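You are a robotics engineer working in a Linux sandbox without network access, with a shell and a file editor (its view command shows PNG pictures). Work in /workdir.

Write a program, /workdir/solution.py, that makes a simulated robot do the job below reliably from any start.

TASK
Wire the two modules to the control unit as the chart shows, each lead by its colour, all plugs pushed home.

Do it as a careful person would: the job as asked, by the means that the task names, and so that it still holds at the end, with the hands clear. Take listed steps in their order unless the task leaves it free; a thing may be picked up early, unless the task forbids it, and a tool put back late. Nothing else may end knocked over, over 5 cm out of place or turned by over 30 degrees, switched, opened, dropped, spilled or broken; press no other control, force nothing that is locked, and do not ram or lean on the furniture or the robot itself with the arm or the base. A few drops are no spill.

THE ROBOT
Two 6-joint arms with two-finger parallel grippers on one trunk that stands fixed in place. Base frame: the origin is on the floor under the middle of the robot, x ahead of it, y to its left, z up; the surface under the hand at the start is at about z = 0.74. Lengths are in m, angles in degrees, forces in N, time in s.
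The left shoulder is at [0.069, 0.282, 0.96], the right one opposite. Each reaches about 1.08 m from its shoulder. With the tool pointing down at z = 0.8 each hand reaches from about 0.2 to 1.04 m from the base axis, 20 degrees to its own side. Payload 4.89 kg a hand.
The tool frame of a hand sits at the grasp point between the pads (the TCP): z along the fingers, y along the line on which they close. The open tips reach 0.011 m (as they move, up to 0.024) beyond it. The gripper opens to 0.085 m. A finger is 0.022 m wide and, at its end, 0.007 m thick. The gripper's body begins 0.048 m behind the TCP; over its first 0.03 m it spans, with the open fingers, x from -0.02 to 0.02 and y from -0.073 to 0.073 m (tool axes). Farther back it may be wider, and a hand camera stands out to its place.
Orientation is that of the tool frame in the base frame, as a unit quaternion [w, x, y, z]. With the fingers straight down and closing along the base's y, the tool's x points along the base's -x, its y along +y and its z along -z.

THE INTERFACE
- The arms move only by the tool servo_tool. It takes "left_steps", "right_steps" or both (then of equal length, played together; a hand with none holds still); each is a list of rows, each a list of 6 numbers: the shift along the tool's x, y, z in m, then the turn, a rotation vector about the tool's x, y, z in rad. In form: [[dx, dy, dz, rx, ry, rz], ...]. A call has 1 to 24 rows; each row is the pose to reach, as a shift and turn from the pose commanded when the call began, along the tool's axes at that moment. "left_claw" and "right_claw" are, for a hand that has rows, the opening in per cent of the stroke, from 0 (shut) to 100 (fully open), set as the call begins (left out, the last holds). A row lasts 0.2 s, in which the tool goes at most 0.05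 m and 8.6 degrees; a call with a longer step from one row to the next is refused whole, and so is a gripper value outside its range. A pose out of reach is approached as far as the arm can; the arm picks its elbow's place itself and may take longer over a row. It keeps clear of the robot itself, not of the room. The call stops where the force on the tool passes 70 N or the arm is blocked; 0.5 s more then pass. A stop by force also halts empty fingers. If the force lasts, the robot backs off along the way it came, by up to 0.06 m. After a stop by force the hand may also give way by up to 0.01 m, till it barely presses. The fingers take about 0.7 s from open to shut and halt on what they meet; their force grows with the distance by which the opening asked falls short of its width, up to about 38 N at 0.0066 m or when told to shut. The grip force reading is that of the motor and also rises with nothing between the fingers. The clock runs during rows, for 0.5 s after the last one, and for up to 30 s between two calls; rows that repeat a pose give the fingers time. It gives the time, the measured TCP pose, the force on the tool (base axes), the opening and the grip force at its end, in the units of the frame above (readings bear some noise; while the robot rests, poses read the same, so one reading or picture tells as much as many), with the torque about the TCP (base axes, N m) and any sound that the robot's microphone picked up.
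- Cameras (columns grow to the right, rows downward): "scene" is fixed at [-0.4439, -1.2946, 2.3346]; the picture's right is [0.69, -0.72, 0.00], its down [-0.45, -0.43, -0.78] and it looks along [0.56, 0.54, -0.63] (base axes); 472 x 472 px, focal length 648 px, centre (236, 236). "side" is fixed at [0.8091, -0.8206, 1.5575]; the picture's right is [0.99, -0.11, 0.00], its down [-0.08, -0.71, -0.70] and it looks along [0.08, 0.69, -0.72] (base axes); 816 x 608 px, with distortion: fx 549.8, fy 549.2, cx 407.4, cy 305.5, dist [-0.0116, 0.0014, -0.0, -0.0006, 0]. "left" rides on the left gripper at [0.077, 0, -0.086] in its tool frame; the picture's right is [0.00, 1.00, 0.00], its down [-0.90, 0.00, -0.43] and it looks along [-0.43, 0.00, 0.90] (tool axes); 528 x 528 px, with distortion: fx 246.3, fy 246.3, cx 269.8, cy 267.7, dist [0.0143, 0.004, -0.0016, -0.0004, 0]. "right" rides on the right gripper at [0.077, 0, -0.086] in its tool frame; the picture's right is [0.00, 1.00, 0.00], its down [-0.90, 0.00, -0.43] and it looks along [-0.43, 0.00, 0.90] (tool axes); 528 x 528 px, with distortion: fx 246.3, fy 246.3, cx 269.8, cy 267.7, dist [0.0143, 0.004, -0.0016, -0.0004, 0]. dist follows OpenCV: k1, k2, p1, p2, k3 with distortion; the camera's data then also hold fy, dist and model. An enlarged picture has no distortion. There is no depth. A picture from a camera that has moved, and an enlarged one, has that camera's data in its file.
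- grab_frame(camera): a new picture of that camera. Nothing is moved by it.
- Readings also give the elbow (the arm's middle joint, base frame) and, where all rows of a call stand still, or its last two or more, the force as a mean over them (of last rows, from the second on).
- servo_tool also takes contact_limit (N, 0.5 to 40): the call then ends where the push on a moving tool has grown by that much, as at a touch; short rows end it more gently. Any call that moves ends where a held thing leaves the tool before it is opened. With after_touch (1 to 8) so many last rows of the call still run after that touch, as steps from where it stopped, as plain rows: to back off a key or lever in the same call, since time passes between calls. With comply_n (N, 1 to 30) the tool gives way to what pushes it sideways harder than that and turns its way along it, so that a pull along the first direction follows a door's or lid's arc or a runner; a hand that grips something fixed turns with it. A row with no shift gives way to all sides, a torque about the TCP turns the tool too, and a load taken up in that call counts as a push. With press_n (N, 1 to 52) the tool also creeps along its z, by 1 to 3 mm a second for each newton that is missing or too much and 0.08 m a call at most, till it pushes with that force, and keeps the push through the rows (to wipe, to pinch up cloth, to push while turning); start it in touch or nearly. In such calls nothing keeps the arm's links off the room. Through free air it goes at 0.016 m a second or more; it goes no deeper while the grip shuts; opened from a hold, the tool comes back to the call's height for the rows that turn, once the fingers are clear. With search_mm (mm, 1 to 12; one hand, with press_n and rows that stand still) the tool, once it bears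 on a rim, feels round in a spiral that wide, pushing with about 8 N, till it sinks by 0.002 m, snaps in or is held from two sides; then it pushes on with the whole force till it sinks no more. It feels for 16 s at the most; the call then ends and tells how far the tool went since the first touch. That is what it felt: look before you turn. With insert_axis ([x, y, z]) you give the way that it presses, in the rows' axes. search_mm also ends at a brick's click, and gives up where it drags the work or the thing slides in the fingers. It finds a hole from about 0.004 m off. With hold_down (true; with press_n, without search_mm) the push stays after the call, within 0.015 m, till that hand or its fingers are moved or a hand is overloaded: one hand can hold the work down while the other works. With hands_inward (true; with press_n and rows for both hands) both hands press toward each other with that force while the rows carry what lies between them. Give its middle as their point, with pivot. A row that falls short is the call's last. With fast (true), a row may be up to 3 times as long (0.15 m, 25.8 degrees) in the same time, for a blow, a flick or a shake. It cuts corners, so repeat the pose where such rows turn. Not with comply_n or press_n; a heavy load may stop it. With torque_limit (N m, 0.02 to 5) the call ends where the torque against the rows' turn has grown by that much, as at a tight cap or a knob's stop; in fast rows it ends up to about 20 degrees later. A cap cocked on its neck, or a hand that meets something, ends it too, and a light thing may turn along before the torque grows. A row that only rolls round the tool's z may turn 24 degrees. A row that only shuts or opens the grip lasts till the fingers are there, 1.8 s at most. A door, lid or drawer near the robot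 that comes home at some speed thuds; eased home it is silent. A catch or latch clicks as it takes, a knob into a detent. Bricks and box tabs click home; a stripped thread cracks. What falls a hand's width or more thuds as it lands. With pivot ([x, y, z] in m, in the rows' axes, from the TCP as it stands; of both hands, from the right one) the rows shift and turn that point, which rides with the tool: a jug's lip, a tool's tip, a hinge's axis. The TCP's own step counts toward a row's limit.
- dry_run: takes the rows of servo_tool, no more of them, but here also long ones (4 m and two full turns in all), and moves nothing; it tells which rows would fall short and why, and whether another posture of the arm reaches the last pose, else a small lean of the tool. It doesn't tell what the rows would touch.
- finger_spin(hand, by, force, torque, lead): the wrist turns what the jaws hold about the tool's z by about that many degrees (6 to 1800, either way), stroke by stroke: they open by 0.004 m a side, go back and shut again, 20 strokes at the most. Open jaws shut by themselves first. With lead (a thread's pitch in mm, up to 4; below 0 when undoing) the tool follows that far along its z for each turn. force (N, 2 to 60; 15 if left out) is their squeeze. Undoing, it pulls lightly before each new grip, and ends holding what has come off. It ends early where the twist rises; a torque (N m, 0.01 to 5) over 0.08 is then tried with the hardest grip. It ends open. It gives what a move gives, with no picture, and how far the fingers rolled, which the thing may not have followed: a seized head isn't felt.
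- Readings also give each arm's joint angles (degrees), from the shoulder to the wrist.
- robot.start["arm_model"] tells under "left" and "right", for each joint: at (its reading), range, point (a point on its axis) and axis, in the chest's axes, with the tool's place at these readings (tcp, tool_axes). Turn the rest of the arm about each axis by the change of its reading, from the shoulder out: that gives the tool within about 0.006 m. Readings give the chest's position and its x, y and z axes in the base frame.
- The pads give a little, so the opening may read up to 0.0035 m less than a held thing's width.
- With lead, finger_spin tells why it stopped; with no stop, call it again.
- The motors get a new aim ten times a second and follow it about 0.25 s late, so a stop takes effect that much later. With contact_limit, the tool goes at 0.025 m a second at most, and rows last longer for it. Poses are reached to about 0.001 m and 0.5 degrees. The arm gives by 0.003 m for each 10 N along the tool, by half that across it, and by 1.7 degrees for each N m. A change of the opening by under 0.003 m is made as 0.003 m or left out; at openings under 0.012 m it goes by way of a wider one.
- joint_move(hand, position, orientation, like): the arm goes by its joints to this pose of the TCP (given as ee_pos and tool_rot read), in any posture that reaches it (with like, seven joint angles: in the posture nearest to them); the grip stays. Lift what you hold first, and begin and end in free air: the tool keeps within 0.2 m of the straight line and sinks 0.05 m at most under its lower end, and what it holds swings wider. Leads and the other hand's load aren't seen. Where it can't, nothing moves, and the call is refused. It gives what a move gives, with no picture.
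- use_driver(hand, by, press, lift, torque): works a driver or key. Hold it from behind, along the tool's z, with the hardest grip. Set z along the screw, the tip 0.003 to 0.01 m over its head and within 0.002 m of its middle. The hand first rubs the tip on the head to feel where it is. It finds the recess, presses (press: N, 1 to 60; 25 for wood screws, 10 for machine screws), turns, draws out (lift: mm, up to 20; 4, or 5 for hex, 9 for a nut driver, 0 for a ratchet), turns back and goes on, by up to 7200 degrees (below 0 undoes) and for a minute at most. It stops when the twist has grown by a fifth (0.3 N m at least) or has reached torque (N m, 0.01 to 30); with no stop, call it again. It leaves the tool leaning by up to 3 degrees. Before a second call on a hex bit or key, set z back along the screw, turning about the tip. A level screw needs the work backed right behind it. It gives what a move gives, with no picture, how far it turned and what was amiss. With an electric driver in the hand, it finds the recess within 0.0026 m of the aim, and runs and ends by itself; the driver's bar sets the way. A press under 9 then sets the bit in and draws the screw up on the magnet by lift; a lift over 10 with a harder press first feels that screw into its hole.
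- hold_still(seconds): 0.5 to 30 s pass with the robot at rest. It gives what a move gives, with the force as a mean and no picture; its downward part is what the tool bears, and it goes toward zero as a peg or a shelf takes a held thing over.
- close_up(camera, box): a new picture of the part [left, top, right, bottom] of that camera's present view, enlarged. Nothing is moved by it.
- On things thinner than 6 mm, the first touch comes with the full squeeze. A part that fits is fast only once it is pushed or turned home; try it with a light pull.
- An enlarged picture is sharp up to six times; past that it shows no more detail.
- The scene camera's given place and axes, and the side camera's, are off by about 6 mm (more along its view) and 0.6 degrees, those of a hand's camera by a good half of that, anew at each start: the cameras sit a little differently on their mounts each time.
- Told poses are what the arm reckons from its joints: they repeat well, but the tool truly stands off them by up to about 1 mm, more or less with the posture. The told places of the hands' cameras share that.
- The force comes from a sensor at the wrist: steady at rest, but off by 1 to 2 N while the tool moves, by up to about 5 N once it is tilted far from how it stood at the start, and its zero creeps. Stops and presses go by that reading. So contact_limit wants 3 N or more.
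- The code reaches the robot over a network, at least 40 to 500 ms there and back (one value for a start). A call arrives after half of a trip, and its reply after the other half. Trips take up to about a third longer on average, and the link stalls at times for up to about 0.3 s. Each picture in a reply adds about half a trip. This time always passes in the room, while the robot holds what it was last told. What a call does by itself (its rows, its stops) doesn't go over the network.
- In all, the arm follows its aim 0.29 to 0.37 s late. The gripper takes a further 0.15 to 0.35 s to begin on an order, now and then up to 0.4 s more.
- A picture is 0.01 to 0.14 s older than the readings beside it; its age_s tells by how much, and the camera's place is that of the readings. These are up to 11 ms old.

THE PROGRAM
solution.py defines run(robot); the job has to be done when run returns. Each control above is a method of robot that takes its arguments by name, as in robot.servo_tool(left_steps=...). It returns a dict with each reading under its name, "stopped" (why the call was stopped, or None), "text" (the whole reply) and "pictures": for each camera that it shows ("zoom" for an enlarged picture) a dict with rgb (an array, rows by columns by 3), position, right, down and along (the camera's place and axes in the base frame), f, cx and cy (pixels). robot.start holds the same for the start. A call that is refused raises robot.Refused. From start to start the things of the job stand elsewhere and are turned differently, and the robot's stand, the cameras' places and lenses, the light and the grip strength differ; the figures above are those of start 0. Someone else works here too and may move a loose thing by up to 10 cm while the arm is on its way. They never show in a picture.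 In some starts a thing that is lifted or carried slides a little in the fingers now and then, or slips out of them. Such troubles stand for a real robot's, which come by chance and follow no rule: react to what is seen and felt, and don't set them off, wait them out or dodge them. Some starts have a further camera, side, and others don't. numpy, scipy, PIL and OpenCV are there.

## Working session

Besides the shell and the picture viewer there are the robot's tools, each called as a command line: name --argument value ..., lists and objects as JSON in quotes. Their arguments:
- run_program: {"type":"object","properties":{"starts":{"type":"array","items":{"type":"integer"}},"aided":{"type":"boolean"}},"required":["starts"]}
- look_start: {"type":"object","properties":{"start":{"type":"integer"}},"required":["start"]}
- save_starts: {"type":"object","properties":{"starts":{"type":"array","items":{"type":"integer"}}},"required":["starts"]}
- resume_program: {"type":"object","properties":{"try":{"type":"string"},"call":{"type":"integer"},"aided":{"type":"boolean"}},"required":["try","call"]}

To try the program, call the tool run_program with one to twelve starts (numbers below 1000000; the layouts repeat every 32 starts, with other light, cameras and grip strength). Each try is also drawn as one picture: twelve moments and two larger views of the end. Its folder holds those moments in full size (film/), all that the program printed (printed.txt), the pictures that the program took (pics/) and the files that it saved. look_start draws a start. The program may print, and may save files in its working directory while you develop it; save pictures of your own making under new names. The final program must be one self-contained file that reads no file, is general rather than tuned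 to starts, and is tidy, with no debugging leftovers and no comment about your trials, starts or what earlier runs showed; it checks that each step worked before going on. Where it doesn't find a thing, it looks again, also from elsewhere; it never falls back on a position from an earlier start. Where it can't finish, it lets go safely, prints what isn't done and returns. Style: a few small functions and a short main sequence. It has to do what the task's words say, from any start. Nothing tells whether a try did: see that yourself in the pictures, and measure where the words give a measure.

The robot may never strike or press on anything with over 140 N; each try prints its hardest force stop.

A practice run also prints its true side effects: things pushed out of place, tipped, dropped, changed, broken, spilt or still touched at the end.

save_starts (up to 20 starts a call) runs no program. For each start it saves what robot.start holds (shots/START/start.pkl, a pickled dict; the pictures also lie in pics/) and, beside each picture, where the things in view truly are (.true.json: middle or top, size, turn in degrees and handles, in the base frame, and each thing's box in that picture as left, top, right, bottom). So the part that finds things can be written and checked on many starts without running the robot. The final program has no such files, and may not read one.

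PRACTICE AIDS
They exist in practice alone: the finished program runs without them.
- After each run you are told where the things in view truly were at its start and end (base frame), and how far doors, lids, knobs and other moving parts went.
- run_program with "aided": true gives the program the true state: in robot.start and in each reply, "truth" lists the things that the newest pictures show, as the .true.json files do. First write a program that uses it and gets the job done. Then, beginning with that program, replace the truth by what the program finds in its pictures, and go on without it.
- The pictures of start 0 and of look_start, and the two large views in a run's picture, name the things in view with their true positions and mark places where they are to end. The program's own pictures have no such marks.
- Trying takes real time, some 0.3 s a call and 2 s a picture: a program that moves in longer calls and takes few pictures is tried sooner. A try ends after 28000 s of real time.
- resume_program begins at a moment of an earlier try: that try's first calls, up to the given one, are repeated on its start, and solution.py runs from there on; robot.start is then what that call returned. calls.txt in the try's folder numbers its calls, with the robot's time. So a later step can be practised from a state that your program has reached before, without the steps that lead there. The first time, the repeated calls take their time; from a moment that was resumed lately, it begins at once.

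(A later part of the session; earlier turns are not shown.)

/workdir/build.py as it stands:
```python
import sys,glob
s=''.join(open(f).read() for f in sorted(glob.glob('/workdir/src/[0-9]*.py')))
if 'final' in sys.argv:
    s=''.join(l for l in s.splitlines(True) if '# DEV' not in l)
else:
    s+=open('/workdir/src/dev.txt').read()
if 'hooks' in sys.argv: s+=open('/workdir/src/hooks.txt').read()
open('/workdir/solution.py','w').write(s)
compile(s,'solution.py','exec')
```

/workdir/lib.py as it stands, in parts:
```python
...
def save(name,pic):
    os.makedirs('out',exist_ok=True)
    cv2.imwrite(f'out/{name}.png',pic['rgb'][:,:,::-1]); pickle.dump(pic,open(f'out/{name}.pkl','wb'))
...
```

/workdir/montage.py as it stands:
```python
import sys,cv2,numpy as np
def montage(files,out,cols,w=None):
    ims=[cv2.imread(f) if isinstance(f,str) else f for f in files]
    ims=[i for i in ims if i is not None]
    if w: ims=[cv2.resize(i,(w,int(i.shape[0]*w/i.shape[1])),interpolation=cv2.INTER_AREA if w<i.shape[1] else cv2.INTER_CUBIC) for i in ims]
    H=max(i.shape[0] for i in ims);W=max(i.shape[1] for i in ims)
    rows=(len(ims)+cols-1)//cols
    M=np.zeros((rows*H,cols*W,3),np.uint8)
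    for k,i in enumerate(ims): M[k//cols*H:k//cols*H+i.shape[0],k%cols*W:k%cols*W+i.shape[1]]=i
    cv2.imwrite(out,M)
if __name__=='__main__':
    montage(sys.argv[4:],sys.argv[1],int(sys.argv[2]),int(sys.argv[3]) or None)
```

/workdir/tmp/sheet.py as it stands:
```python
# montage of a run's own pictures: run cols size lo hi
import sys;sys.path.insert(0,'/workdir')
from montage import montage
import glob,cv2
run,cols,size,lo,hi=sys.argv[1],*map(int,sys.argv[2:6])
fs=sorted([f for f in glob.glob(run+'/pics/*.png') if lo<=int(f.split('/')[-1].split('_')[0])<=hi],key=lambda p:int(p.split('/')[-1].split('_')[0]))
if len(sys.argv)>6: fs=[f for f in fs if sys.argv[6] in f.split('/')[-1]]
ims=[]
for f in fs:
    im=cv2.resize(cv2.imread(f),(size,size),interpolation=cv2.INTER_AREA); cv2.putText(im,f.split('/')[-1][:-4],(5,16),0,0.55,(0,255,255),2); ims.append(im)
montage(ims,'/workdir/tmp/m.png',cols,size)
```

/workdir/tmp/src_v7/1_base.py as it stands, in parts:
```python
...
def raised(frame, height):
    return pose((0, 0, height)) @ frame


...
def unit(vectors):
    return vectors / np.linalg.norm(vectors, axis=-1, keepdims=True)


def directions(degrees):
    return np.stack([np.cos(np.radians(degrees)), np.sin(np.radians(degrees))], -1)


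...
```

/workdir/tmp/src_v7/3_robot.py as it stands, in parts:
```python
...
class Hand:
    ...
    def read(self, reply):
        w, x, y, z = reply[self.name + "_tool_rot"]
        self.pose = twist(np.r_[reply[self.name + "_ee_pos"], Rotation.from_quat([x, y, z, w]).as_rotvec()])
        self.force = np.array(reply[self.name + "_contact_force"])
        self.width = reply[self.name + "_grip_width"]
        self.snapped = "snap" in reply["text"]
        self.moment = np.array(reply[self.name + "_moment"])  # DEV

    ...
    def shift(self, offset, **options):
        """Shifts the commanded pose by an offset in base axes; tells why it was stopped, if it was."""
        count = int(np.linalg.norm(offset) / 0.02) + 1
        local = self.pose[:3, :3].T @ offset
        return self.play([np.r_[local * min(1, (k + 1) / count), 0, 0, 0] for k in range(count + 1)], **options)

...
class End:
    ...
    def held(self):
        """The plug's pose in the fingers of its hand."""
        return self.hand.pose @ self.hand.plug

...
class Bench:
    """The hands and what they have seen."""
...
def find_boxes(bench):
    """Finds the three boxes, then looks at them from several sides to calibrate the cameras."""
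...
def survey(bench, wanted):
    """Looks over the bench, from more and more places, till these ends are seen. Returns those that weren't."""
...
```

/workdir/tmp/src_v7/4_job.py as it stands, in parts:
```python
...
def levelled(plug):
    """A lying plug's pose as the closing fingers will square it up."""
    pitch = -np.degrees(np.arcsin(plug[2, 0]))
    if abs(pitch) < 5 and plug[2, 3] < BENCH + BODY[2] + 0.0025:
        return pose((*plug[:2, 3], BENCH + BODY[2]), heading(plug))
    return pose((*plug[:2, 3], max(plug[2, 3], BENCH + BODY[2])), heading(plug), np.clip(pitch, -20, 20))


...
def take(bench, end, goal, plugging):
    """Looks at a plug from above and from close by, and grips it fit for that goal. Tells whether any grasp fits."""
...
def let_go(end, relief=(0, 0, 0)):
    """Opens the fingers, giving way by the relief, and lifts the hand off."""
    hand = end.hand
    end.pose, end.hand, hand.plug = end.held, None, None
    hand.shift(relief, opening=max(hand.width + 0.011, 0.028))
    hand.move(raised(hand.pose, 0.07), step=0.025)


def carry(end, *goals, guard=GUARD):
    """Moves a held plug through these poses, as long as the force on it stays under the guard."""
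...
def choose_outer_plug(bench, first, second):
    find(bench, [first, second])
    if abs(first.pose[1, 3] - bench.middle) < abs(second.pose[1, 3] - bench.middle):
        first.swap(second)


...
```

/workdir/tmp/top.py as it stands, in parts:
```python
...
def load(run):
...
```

View /workdir/tmp/m_31.png

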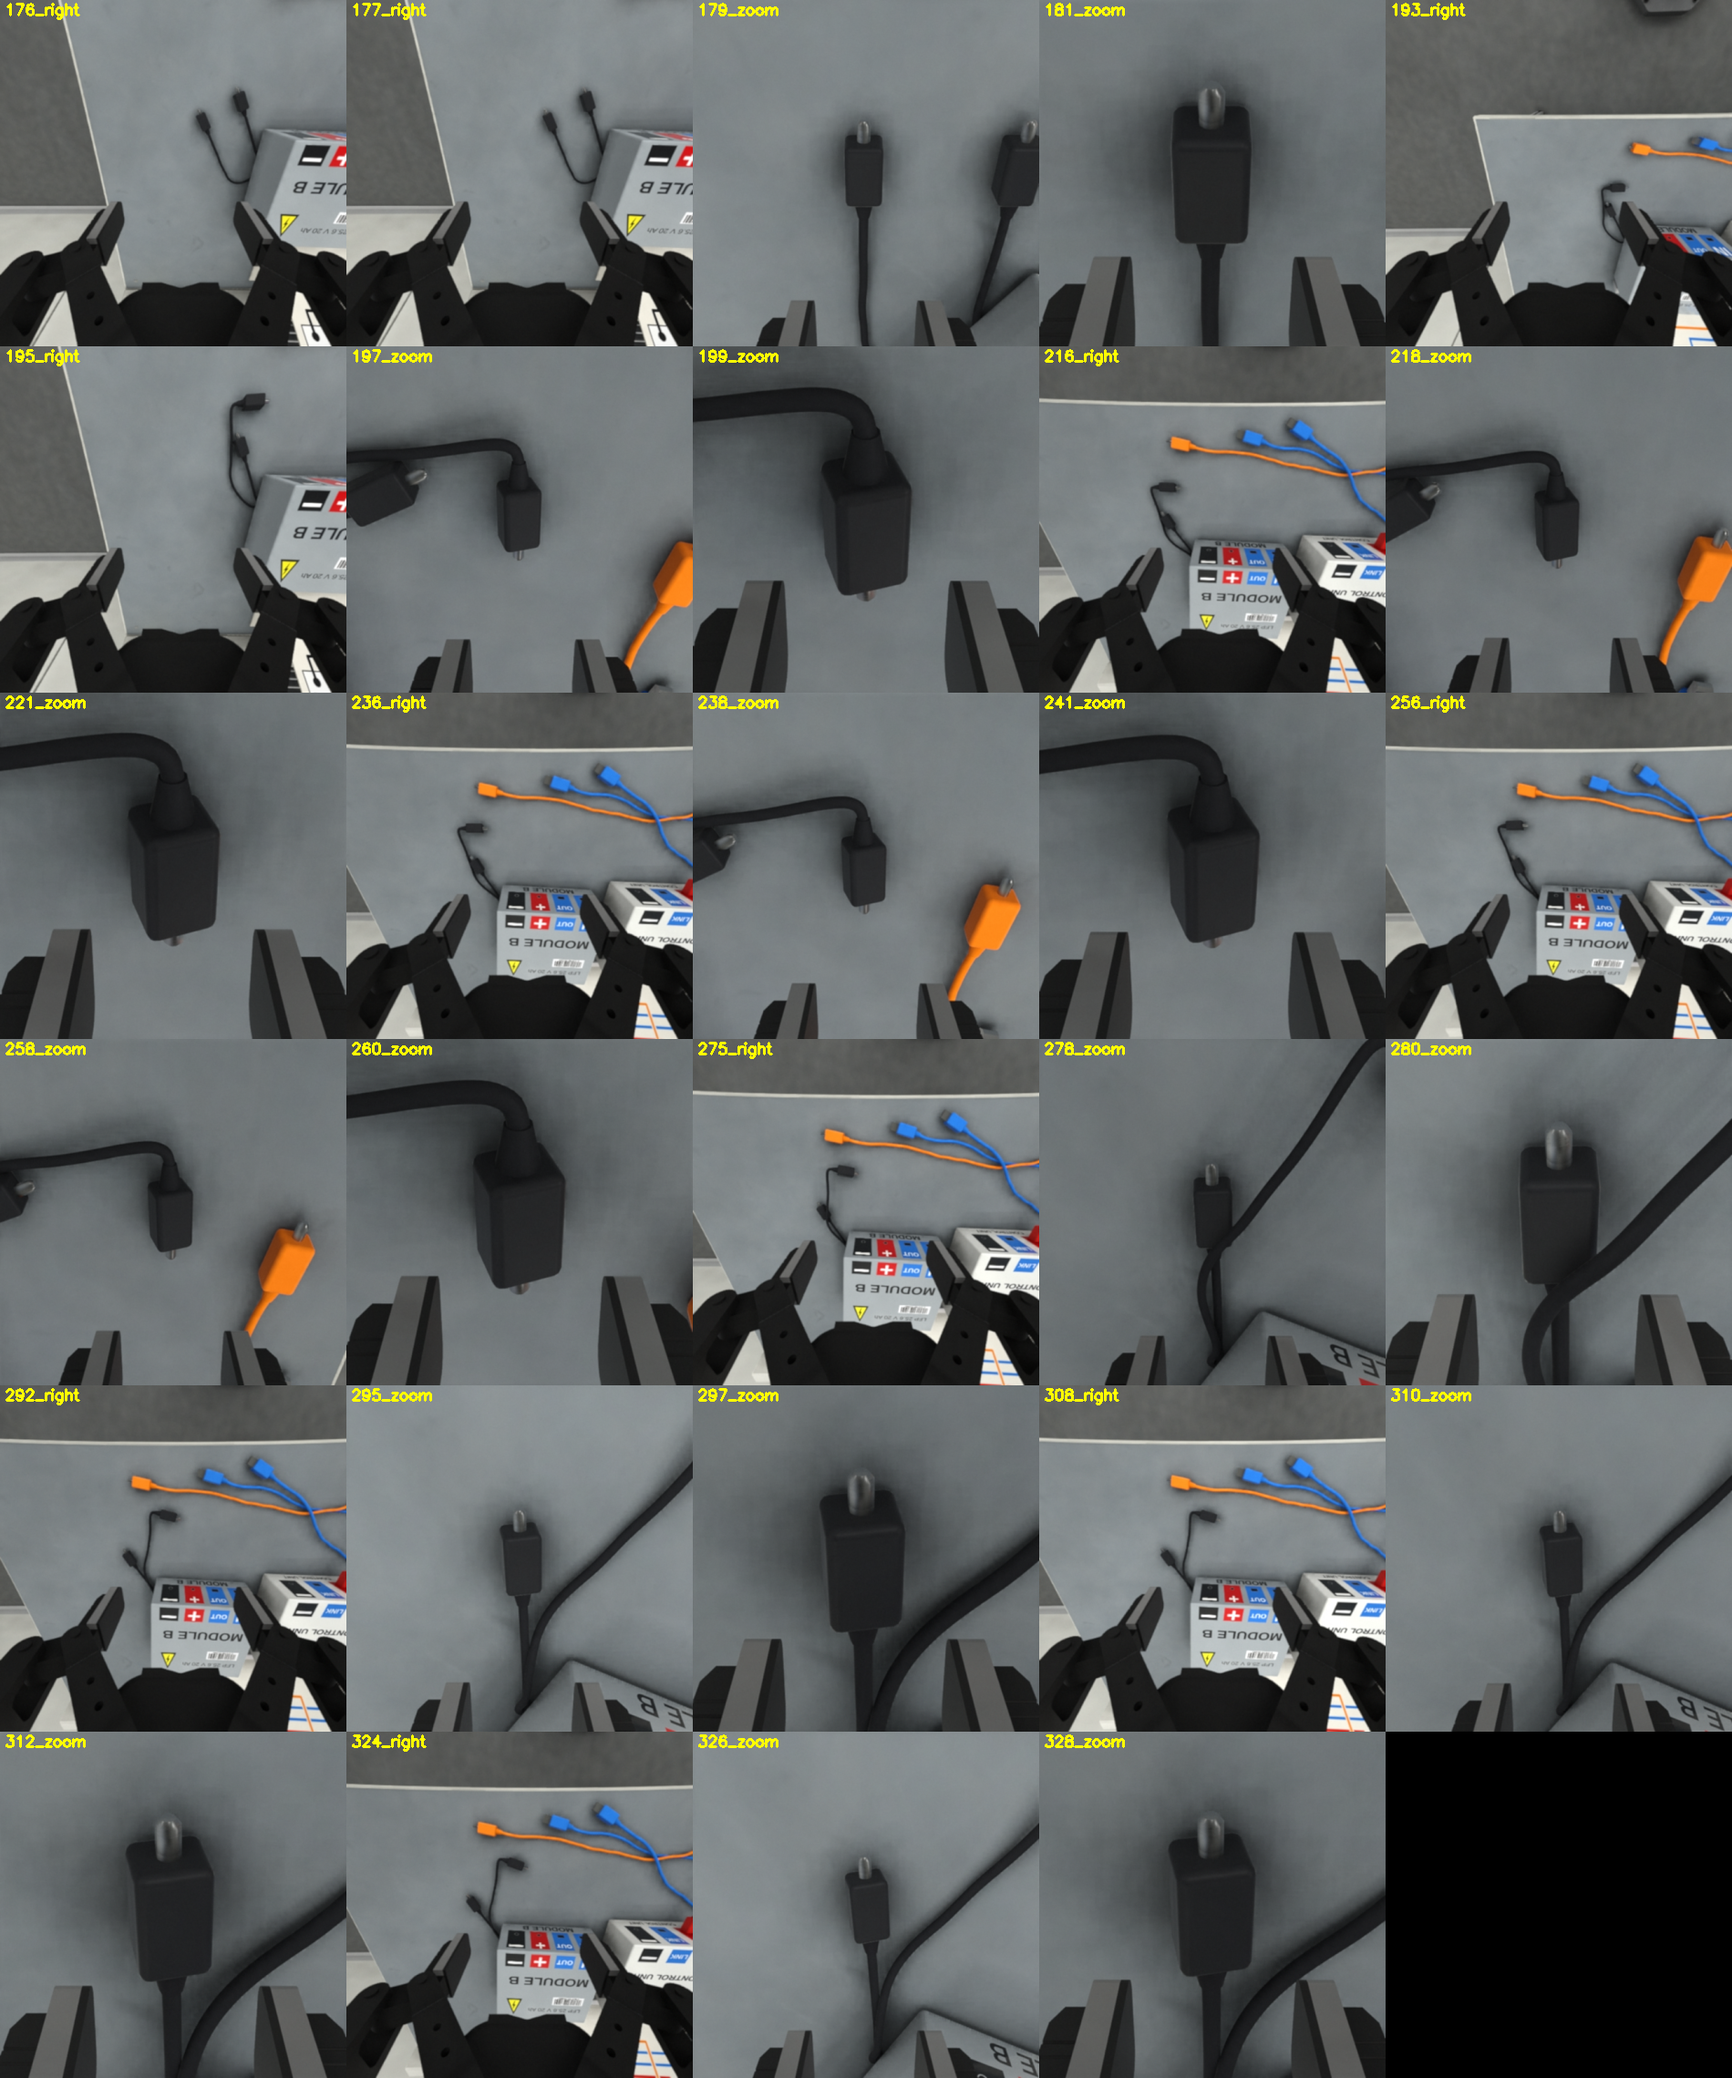

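```bash
cd /workdir && python3 - <<'E'
from PIL import Image
r='runs/020_start31/pics/'
a=Image.open(r+'000_side.png'); print(a.size)
b=Image.open(r+'176_right.png'); c=Image.open(r+'195_right.png'); d=Image.open(r+'000_scene.png'); e=Image.open(r+'000_right.png')
W=Image.new('RGB',(1800,1250))
W.paste(a,(0,0)); W.paste(d,(816,0)); W.paste(e,(1288,0))
W.paste(b.crop((270,110,470,310)).resize((600,600),Image.LANCZOS),(0,620))
W.paste(c.crop((290,70,490,270)).resize((600,600),Image.LANCZOS),(600,620))
W.paste(Image.open(r+'326_zoom.png').resize((600,600),Image.LANCZOS),(1200,620))
W.save('tmp/m.png')
E
sed -n 150,200p runs/020_start31/calls.txt
```

```text
(816, 608)
150 308.0 s servo_tool
151 308.2 s close_up
152 310.8 s servo_tool
153 312.8 s servo_tool
154 318.4 s servo_tool
155 320.2 s servo_tool
156 321.6 s servo_tool
157 323.6 s servo_tool
158 325.0 s servo_tool
159 326.2 s servo_tool
160 331.2 s servo_tool
161 331.4 s grab_frame
162 334.5 s servo_tool
163 334.7 s grab_frame
164 340.4 s servo_tool
165 340.6 s close_up
166 342.5 s servo_tool
167 342.6 s close_up
168 345.4 s servo_tool
169 347.2 s servo_tool
170 350.4 s servo_tool
171 359.5 s servo_tool
172 362.4 s servo_tool
173 366.9 s servo_tool
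174 368.4 s servo_tool
175 370.8 s servo_tool
176 372.6 s servo_tool
177 373.8 s servo_tool
178 375.4 s servo_tool
179 376.8 s servo_tool
180 378.2 s servo_tool
181 382.4 s servo_tool
182 382.6 s grab_frame
183 388.8 s servo_tool
184 389.0 s close_up
185 390.8 s servo_tool
186 390.9 s close_up
187 393.7 s servo_tool
188 395.5 s servo_tool
189 404.5 s servo_tool
190 407.4 s servo_tool
191 411.5 s servo_tool
192 413.1 s servo_tool
193 415.5 s servo_tool
194 417.3 s servo_tool
195 418.5 s servo_tool
196 420.1 s servo_tool
197 421.5 s servo_tool
198 422.8 s servo_tool
199 426.8 s servo_tool
200 426.9 s grab_frame
```

View /workdir/tmp/m.png

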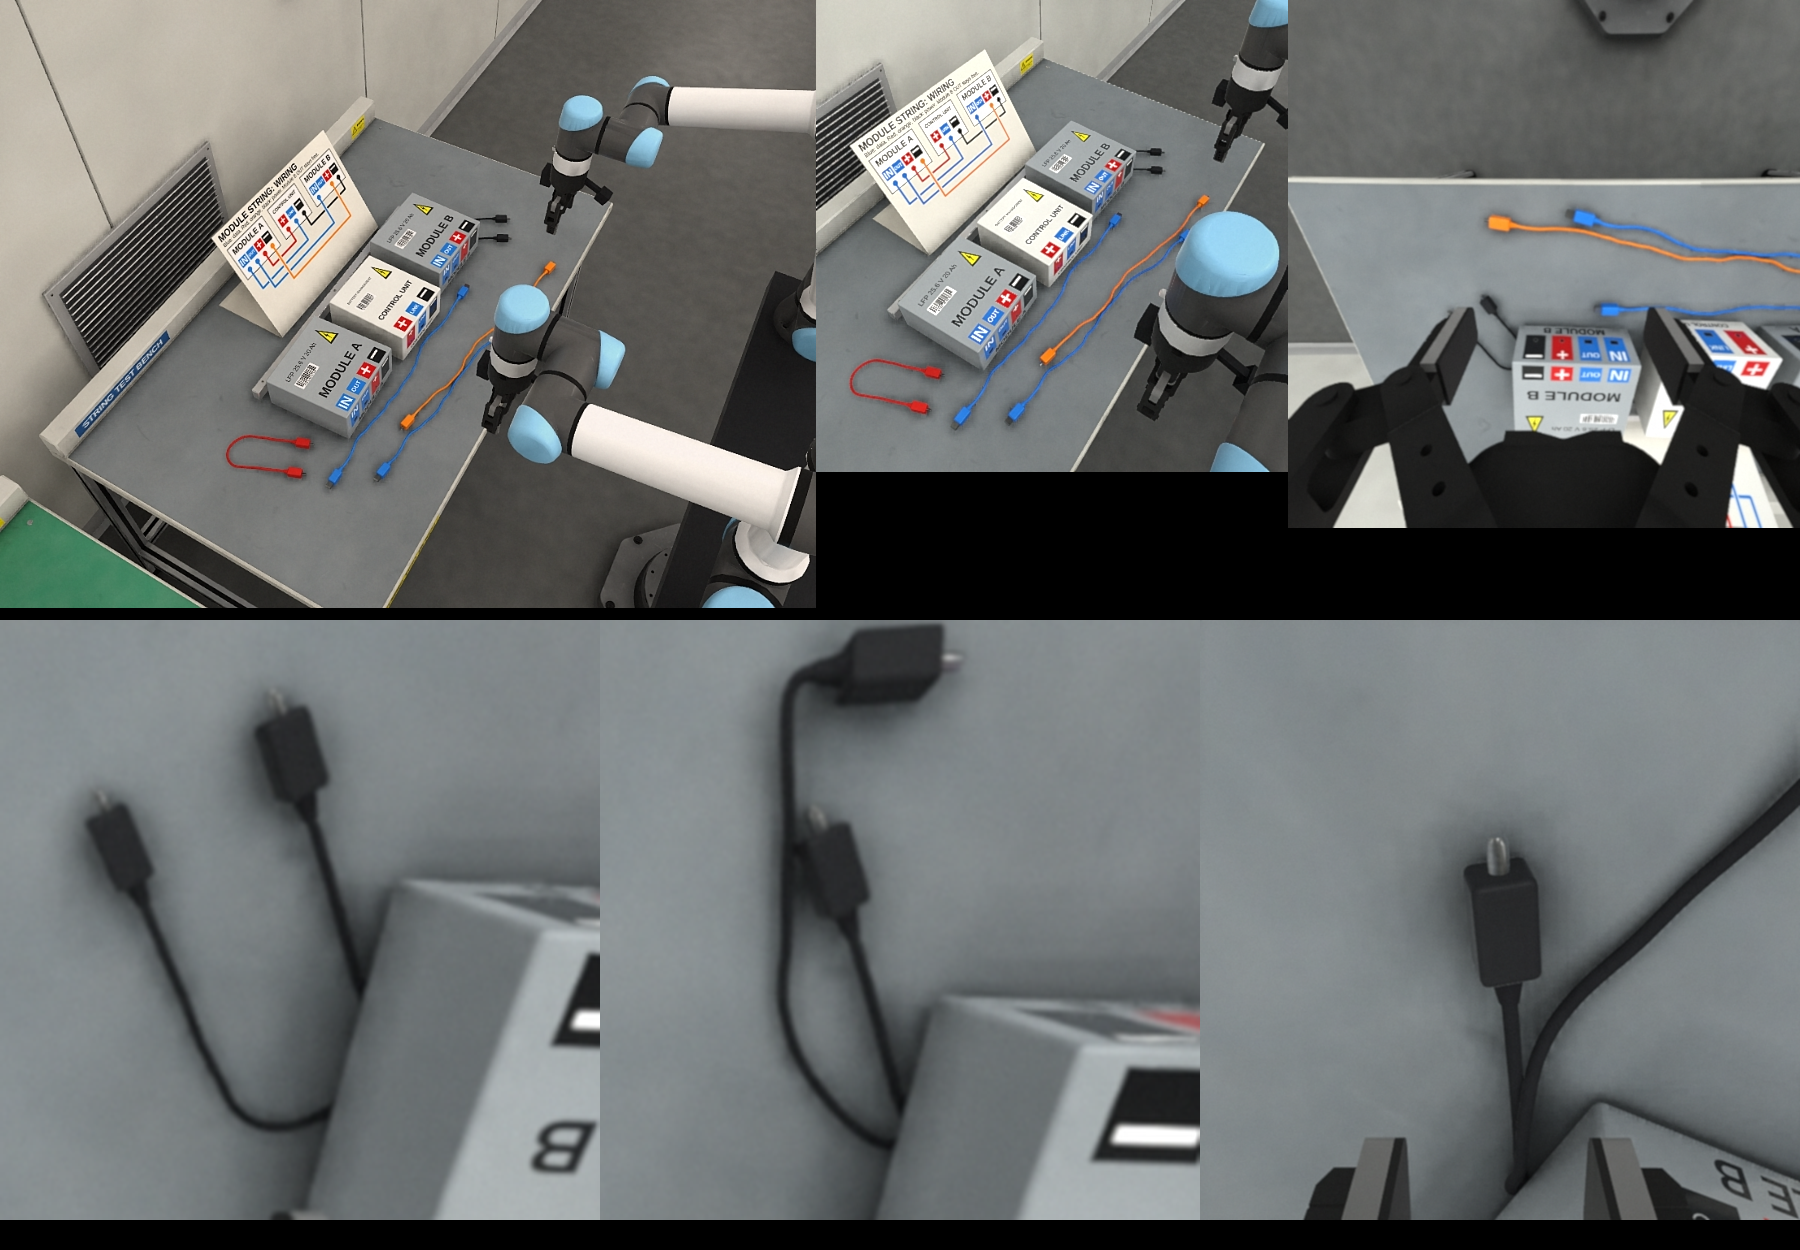

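```bash
cd /workdir && python3 tmp/sheet.py runs/020_start31 5 360 562 660 && cp tmp/m.png tmp/m_31b.png; python3 - <<'E'
import json
print(open('runs/020_start31/calls.txt').read()[-600:])
E
ls runs/020_start31/pics | grep -v png | head -20; ls shots | tr '\n' ' '
```

```text
l
584 1158.7 s servo_tool
585 1160.7 s servo_tool
586 1164.3 s servo_tool
587 1165.7 s servo_tool
588 1167.5 s servo_tool
589 1171.1 s servo_tool
590 1172.3 s servo_tool
591 1175.2 s servo_tool
592 1175.3 s grab_frame
593 1179.2 s servo_tool
594 1179.3 s close_up
595 1181.0 s servo_tool
596 1184.6 s servo_tool
597 1184.8 s grab_frame
598 1191.3 s servo_tool
599 1192.8 s servo_tool
600 1195.8 s servo_tool
601 1197.0 s servo_tool
602 1199.0 s servo_tool
603 1201.8 s servo_tool
604 1203.2 s servo_tool
605 1205.2 s servo_tool
606 1208.8 s servo_tool
607 1209.8 s servo_tool
608 1215.5 s servo_tool

000_left.json
000_right.json
000_scene.json
000_side.json
003_left.json
006_zoom.json
009_zoom.json
011_zoom.json
014_zoom.json
018_right.json
020_zoom.json
023_zoom.json
025_zoom.json
028_zoom.json
032_left.json
034_right.json
037_left.json
040_zoom.json
042_zoom.json
056_left.json
0 1 10 11 12 13 14 15 2 3 35 4 5 6 67 7 72 75 76 8 9 
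```

View /workdir/tmp/m_31b.png

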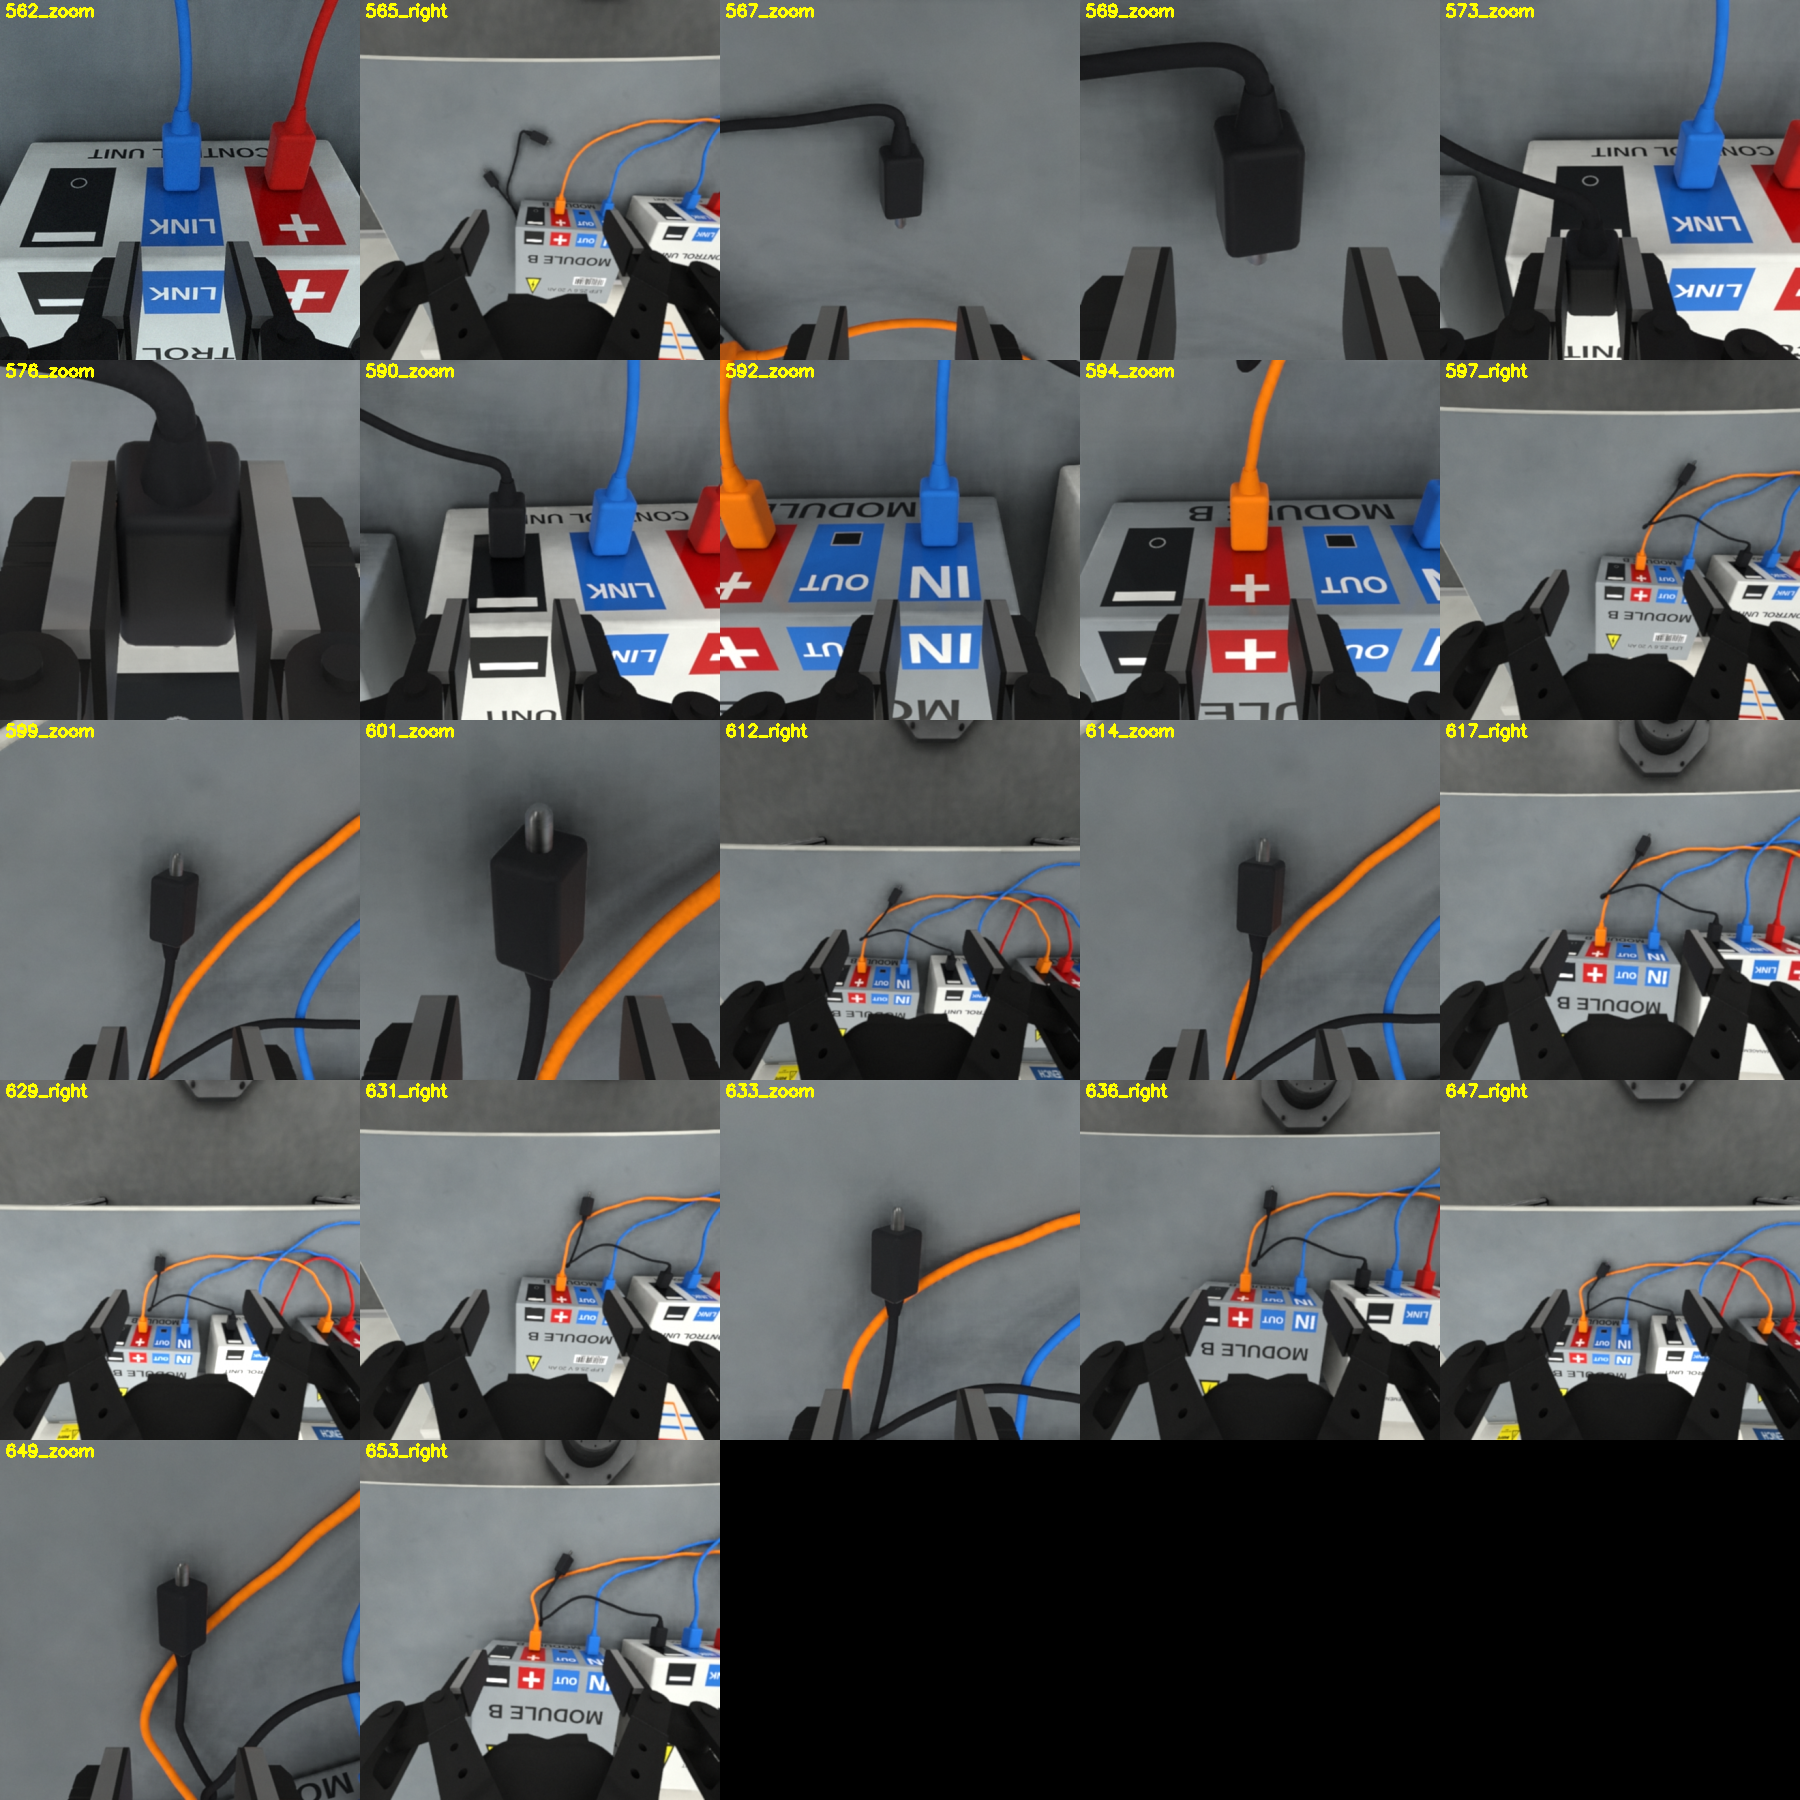

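```bash
cd /workdir && cat src/hooks.txt && cp src/hooks.txt tmp/hooks_overhang.txt && cat tmp/brief.py tmp/odd.py && ls tmp | tr '\n' ' '
```

```text
# ---- provoked troubles (development only)
hooked_run = run


def overhang_hook(length):
    original = wire_blue_leads

    def hooked(bench):
        original(bench)
        end = bench.leads[2][1]
        note("== HOOK overhang", length)
        fetch(bench, end)
        anchor = bench.seat(end.other)[:2, 3]
        spot = np.array([bench.edge, anchor[1] - np.sqrt(max((0.55 - length) ** 2 - (anchor[0] - bench.edge) ** 2, 0))])
        p = end.held
        carry(end, placed(p, (p[0, 3] - 0.01, p[1, 3] + 0.02, BENCH + 0.05)), pose((bench.edge - 0.06, spot[1] - 0.03, BENCH + 0.05), -130),
              pose((bench.edge - 0.08, spot[1] - 0.04, BENCH - 0.01), -150))
        let_go(end)
        end.pose = p
    globals()["wire_blue_leads"] = hooked


def run(robot):
    key = round(robot.start["left_ee_pos"][0], 3), round(robot.start["left_ee_pos"][1], 3)
    g = globals()
    def near(x, y): return abs(key[0] - x) + abs(key[1] - y) < 0.003
    if near(0.5495, 0.1103):
        overhang_hook(0.12)
    if near(0.5103, 0.2316):
        overhang_hook(0.22)
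    hooked_run(robot)
import sys,re
for f in sys.argv[1:]:
    print('=====',f); out=[];push=[]
    for l in open(f):
        l=l.rstrip()
        m=re.match(r'#(\d+)\s+push (\S+) \[\s*(\S+)\s+(\S+)\s+(\S+)\s*\](.*)',l)
        if m:
            mo=re.findall(r'-?\d+\.\d*',m[6])
            push.append('%s:%.0f,%.0f,%.0f%s'%(m[2],-float(m[3]),float(m[4]),float(m[5]),'!' if 'True' in m[6] else '(%.0f,%.0f)'%(100*float(mo[1]),100*float(mo[2])))); continue
        if push: print('      push',' '.join(push)); push=[]
        if re.search(r'calibrated|survey \d \[\]|lined up',l): continue
        m=re.search(r'examine .*\] \[([\d.]+)\]$',l)
        if m and float(m[1])>.75 and l.count('|')==1: continue
        print(re.sub(r' plug for| width.*','',l)[:170])
# anomalies of runs: stops, retries, unsnapped pushes, high forces
import sys,re,subprocess
for run in sys.argv[1:]:
    out=subprocess.run(['python3','/workdir/tmp/brief.py',run+'/log.txt'],capture_output=True,text=True).stdout.split('\n')
    print('=====',run); head=''
    for k,l in enumerate(out[1:]):
        odd=False
        if ' == ' in l: head=l; odd=not l.endswith(' 0')
        elif l.strip().startswith('push'):
            f=[int(x) for x in re.findall(r':(-?\d+),',l)]; odd=not l.endswith('!') or max(f)>33
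        elif re.search('CAUGHT|HEARD|pinched|draw_out|untwist|pull_in|taut False|search_box',l): odd=True
        elif 'STOP' in l: odd='taut' not in out[k+2]
        elif l and not l.startswith('#'): odd=True
        elif 'gripped' in l: w=float(l.split()[3]); odd=not(0.0163<w<0.0176 or w>0.029)
        elif 'is_home' in l:
            m=re.search(r'\[(-?[0-9.]+) .*\] ([0-9.]+)',l); odd=float(m.group(1))<-1.5 or float(m.group(2))<0.38
        if odd:
            if head and head!=l: print(head)
            head=''; print(l[:190])
bows.py brief.py bundle.py cal.py calls.py charts.py col.py dims.py drawkept.py drawtest.py exall.py final_v6.py final_v7.py h2.py holdall.pkl holdall.py holds.pkl holds.py holdtest.py holes.py hooks_overhang.txt lay.py m.png m1.png m2.png m_31.png m_31b.png m_charts.png odd.py off.py plan.py seated.py sheet.py slide.py src_v1 src_v2 src_v3 src_v4 src_v5 src_v6 src_v7 t1.py t18.py t2.py t20.py t3.py top.py tri.py x004.pkl 
```

save_starts --starts '[16,17,18,19,20,21,22,23,24,25,26,27,28,29,30,31]'

```text
shots/16: start.pkl, pics/000_scene.true.json, pics/000_right.true.json, pics/000_left.true.json, pics/000_side.true.json
shots/17: start.pkl, pics/000_scene.true.json, pics/000_right.true.json, pics/000_left.true.json, pics/000_side.true.json
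shots/18: start.pkl, pics/000_scene.true.json, pics/000_right.true.json, pics/000_left.true.json, pics/000_side.true.json
shots/19: start.pkl, pics/000_scene.true.json, pics/000_right.true.json, pics/000_left.true.json, pics/000_side.true.json
shots/20: start.pkl, pics/000_scene.true.json, pics/000_right.true.json, pics/000_left.true.json, pics/000_side.true.json
shots/21: start.pkl, pics/000_scene.true.json, pics/000_right.true.json, pics/000_left.true.json, pics/000_side.true.json
shots/22: start.pkl, pics/000_scene.true.json, pics/000_right.true.json, pics/000_left.true.json, pics/000_side.true.json
shots/23: start.pkl, pics/000_scene.true.json, pics/000_right.true.json, pics/000_left.true.json, pics/000_side.true.json
shots/24: start.pkl, pics/000_scene.true.json, pics/000_right.true.json, pics/000_left.true.json, pics/000_side.true.json
shots/25: start.pkl, pics/000_scene.true.json, pics/000_right.true.json, pics/000_left.true.json, pics/000_side.true.json
shots/26: start.pkl, pics/000_scene.true.json, pics/000_right.true.json, pics/000_left.true.json, pics/000_side.true.json
shots/27: start.pkl, pics/000_scene.true.json, pics/000_right.true.json, pics/000_left.true.json, pics/000_side.true.json
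shots/28: start.pkl, pics/000_scene.true.json, pics/000_right.true.json, pics/000_left.true.json, pics/000_side.true.json
shots/29: start.pkl, pics/000_scene.true.json, pics/000_right.true.json, pics/000_left.true.json, pics/000_side.true.json
shots/30: start.pkl, pics/000_scene.true.json, pics/000_right.true.json, pics/000_left.true.json, pics/000_side.true.json
shots/31: start.pkl, pics/000_scene.true.json, pics/000_right.true.json, pics/000_left.true.json, pics/000_side.true.json
```

```bash
cd /workdir && python3 - <<'E'
import json,glob
t=json.load(open('shots/31/pics/000_scene.true.json'))
th=t['things'] if isinstance(t,dict) else t
for x in th: print({k:v for k,v in x.items() if k!='box'})
E
```

```text
{'name': 'red lead', 'centre': [1.004, 0.441, 0.744], 'corners': [[0.948, 0.383, 0.748], [1.055, 0.432, 0.742], [1.039, 0.486, 0.742], [0.924, 0.449, 0.748]], 'top_z': 0.748}
{'name': 'red plug', 'centre': [0.903, 0.441, 0.748], 'size': [0.017, 0.016, 0.05], 'yaw': 110.0, 'tilt': 90, 'foot_top_z': [0.74, 0.756]}
{'name': 'red plug', 'centre': [0.926, 0.375, 0.748], 'size': [0.017, 0.016, 0.05], 'yaw': 110.0, 'tilt': 90, 'foot_top_z': [0.74, 0.756]}
{'name': 'blue lead', 'centre': [0.82, 0.124, 0.743], 'corners': [[0.815, -0.138, 0.748], [0.815, -0.138, 0.748], [0.823, 0.386, 0.748], [0.823, 0.386, 0.748]], 'top_z': 0.748}
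{'name': 'blue plug', 'centre': [0.824, 0.41, 0.748], 'size': [0.017, 0.016, 0.053], 'yaw': -1.0, 'tilt': 90, 'foot_top_z': [0.74, 0.756]}
{'name': 'blue plug', 'centre': [0.814, -0.163, 0.748], 'size': [0.017, 0.016, 0.053], 'yaw': 179.0, 'tilt': 90, 'foot_top_z': [0.74, 0.756]}
{'name': 'black lead', 'centre': [0.907, -0.361, 0.744], 'corners': [[0.858, -0.426, 0.748], [0.965, -0.359, 0.743], [0.94, -0.315, 0.742], [0.826, -0.364, 0.748]], 'top_z': 0.748}
{'name': 'black plug', 'centre': [0.806, -0.374, 0.748], 'size': [0.017, 0.016, 0.05], 'yaw': 117.0, 'tilt': 90, 'foot_top_z': [0.74, 0.756]}
{'name': 'black plug', 'centre': [0.838, -0.436, 0.748], 'size': [0.017, 0.016, 0.05], 'yaw': 118.0, 'tilt': 90, 'foot_top_z': [0.74, 0.756]}
{'name': 'blue lead', 'centre': [0.706, 0.065, 0.743], 'corners': [[0.656, -0.192, 0.748], [0.741, 0.324, 0.748], [0.741, 0.324, 0.748], [0.656, -0.192, 0.748]], 'top_z': 0.748}
{'name': 'blue plug', 'centre': [0.744, 0.349, 0.748], 'size': [0.017, 0.016, 0.053], 'yaw': -7.0, 'tilt': 90, 'foot_top_z': [0.74, 0.756]}
{'name': 'blue plug', 'centre': [0.65, -0.216, 0.748], 'size': [0.017, 0.016, 0.053], 'yaw': 165.0, 'tilt': 90, 'foot_top_z': [0.74, 0.756]}
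{'name': 'orange lead', 'centre': [0.706, -0.059, 0.743], 'corners': [[0.663, -0.317, 0.748], [0.752, 0.199, 0.748], [0.752, 0.199, 0.748], [0.663, -0.317, 0.748]], 'top_z': 0.748}
{'name': 'orange plug', 'centre': [0.756, 0.222, 0.748], 'size': [0.017, 0.016, 0.05], 'yaw': -10.0, 'tilt': 90, 'foot_top_z': [0.74, 0.756]}
{'name': 'orange plug', 'centre': [0.659, -0.339, 0.748], 'size': [0.017, 0.016, 0.05], 'yaw': 170.0, 'tilt': 90, 'foot_top_z': [0.74, 0.756]}
{'name': 'second string module', 'centre': [0.955, -0.228, 0.787], 'size': [0.2, 0.2, 0.093], 'yaw': -93.0, 'tilt': 0, 'foot_top_z': [0.74, 0.834]}
```

```bash
cd /workdir && cat > tmp/under.py <<'E'
import json,glob,numpy as np
for s in range(32):
    th={}
    for f in glob.glob(f'shots/{s}/pics/*.true.json'):
        t=json.load(open(f)); t=t['things'] if isinstance(t,dict) else t
        for x in t: th[(x['name'],tuple(x['centre']))]=x
    mods=[x for x in th.values() if 'module' in x['name'] or 'unit' in x['name']]
    out=[]
    for x in th.values():
        if 'lead' in x['name']:
            c=np.array(x['corners'])[:,:2]
            pts=np.concatenate([np.linspace(c[i],c[(i+1)%4],20) for i in range(4)])
            g=[]
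            for m in mods:
                a=np.radians(m['yaw']+90); R=np.array([[np.cos(a),np.sin(a)],[-np.sin(a),np.cos(a)]])
                q=np.abs((pts-m['centre'][:2])@R.T)-[0.1,0.1 if 'module' in m['name'] else 0.086]
                g.append(q.max(1).min())
            if g and (min(g)<0.03 or x['name'][:3] in('red','bla')): out.append('%s %.0f'%(x['name'][:-5],1000*min(g)))
    print(s,[m['name'][:6] for m in mods],out)
E
python3 tmp/under.py
```

```text
0 ['first '] ['red 93', 'blue 16', 'black 570']
1 ['second'] ['red 495', 'black 51']
2 ['first '] ['red -7', 'black 554']
3 ['second'] ['red 495', 'blue 27', 'black 82']
4 [] []
5 [] []
6 [] []
7 [] []
8 [] []
9 ['first '] ['red 55', 'black 532']
10 [] []
11 [] []
12 ['first '] ['red 24', 'black 435']
13 ['second'] ['red 477', 'black 86']
14 ['first '] ['red 30', 'black 468']
15 [] []
16 [] []
17 [] []
18 ['first '] ['red 76', 'black 544', 'blue 29']
19 ['first '] ['red 97', 'black 452']
20 ['first '] ['red 88', 'black 447']
21 ['second'] ['red 487', 'black 43']
22 ['first '] ['red 118', 'black 500']
23 ['second'] ['red 495', 'black 44']
24 [] []
25 [] []
26 ['first '] ['red 69', 'black 473']
27 [] []
28 [] []
29 [] []
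30 ['first '] ['red 88', 'blue 11', 'black 416']
31 ['second'] ['red 510', 'black -12']
```

```bash
cd /workdir && cat > tmp/under.py <<'E'
import json,glob,re,numpy as np
B={}
for f in sorted(glob.glob('runs/*_start*/log.txt')):
    s=int(re.search(r'start(\d+)',f)[1])%32
    for l in open(f):
        if 'calibrated' in l:
            m=re.findall(r'(unit|A|B): \[(\S+) (\S+) \S+\|(\S+)',l)
            if len(m)==3: B[s]={n:(float(x)/1000,float(y)/1000,float(a)) for n,x,y,a in m}
            break
for s in range(32):
    th={}
    for f in glob.glob(f'shots/{s}/pics/*.true.json'):
        t=json.load(open(f)); t=t['things'] if isinstance(t,dict) else t
        for x in t: th[(x['name'],tuple(x['centre']))]=x
    if s not in B: print(s,'no log'); continue
    out=[]
    for x in th.values():
        if 'lead' in x['name']:
            c=np.array(x['corners'])[:,:2]
            pts=np.concatenate([np.linspace(c[i],c[(i+1)%4],20) for i in range(4)])
            g=[]
            for n,(bx,by,a) in B[s].items():
                a=np.radians(a); R=np.array([[np.cos(a),np.sin(a)],[-np.sin(a),np.cos(a)]])
                q=np.abs((pts-[bx,by])@R.T-[0.1,0])-[0.1,0.1 if n!='unit' else 0.086]
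                g.append(q.max(1).min())
            if min(g)<0.015 or x['name'][:3] in('red','bla'): out.append('%s %.0f'%(x['name'][:-5],1000*min(g)))
    print(s,out)
E
python3 tmp/under.py
```

```text
0 ['red 93', 'black 131']
1 ['red 75', 'black 50']
2 ['red -8', 'black 130']
3 ['red 73', 'black 81']
4 ['red 42', 'black 49']
5 ['red 45', 'black 84']
6 ['red 75', 'black 83']
7 ['red 54', 'black -3']
8 ['red 66', 'black 72']
9 ['red 55', 'black 93']
10 ['red 91', 'black 83']
11 ['red 24', 'black 50']
12 ['red 27', 'black 11']
13 ['red 52', 'black 88']
14 ['red 34', 'black 9']
15 ['red 95', 'black 82']
16 ['red 48', 'black 21']
17 ['red 33', 'black 66']
18 ['red 75', 'blue 8', 'black 121']
19 ['red 96', 'black 17']
20 ['red 87', 'black -2']
21 ['red 59', 'black 42']
22 ['red 120', 'black 64']
23 ['red 55', 'black 44']
24 ['red 74', 'black 71']
25 ['red 24', 'black 48', 'blue 14']
26 ['red 70', 'black 31']
27 no log
28 no log
29 no log
30 no log
31 no log
```

save_starts --starts '[63,95,127,159,191,223]'

```text
shots/63: start.pkl, pics/000_scene.true.json, pics/000_right.true.json, pics/000_left.true.json, pics/000_side.true.json
shots/95: start.pkl, pics/000_scene.true.json, pics/000_right.true.json, pics/000_left.true.json, pics/000_side.true.json
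shots/127: start.pkl, pics/000_scene.true.json, pics/000_right.true.json, pics/000_left.true.json, pics/000_side.true.json
shots/159: start.pkl, pics/000_scene.true.json, pics/000_right.true.json, pics/000_left.true.json, pics/000_side.true.json
shots/191: start.pkl, pics/000_scene.true.json, pics/000_right.true.json, pics/000_left.true.json, pics/000_side.true.json
shots/223: start.pkl, pics/000_scene.true.json, pics/000_right.true.json, pics/000_left.true.json, pics/000_side.true.json
```

```bash
cd /workdir && sleep 2; python3 - <<'E'
import pickle
for s in (31,63,95,127,159,191,223):
    try:
        d=pickle.load(open(f'shots/{s}/start.pkl','rb')); print(s,d['left_ee_pos'],d['pictures']['left']['f'],d['pictures']['right']['f'])
    except Exception as e: print(s,e)
E
```

```text
31 [0.5318, 0.2773, 1.0723] 246.3 246.3
63 [0.6451, 0.2521, 1.1052] 246.3 246.3
95 [0.6376, 0.2464, 1.0655] 246.3 246.3
127 [0.6734, 0.3127, 1.0403] 246.3 246.3
159 [0.6896, 0.3489, 1.038] 246.3 246.3
191 [0.5114, 0.2294, 1.0912] 246.3 246.3
223 [0.5899, 0.1907, 1.1018] 246.3 246.3
```

```bash
cd /workdir && cat > src/hooks.txt <<'E'


# ---- pulling experiment (development only)
def real_run(robot):
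    key = round(robot.start["left_ee_pos"][0], 3)
    which, course, rise = {0.645: ("outer", -90, 0), 0.638: ("outer", -150, 0), 0.673: ("inner", -90, 0),
                           0.69: ("outer", -180, 0), 0.511: ("inner", -150, 0), 0.59: ("outer", -120, 0.4)}[key]
    bench = Bench(robot)
    find_boxes(bench)
    a, b = bench.leads[1]
    choose_outer_plug(bench, a, b)
    end = a if which == "outer" else b
    note(which, course, rise, show(end.pose))
    take(bench, end, levelled(end.pose), False)
    hand = end.hand
    carry(end, raised(end.held, 0.01))
    zero = hand.force
    way = unit(np.r_[directions(course), rise])
    gone, row = 0, []
    while gone < 0.25:
        force = np.linalg.norm(hand.force - zero)
        step = 0.015 if force < 1.5 else 0.004
        hand.shift(way * step)
        gone += step
        row.append("%d:%.1f" % (gone * 1000, np.linalg.norm(hand.force - zero)))
        if len(row) % 8 == 0: hand.robot.grab_frame(camera="scene")
        if np.linalg.norm(hand.force - zero) > 28 or hand.width < 0.012 or end.held[0, 3] < 0.62: break
    print(which, course, rise, hand.width)
    for k in range(0, len(row), 18): print(" ".join(row[k:k + 18]))
    hand.shift(-way * 0.01)
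    let_go(end)
    survey(bench, [a, b])
E
python3 build.py hooks
```

```text
(no output)
```

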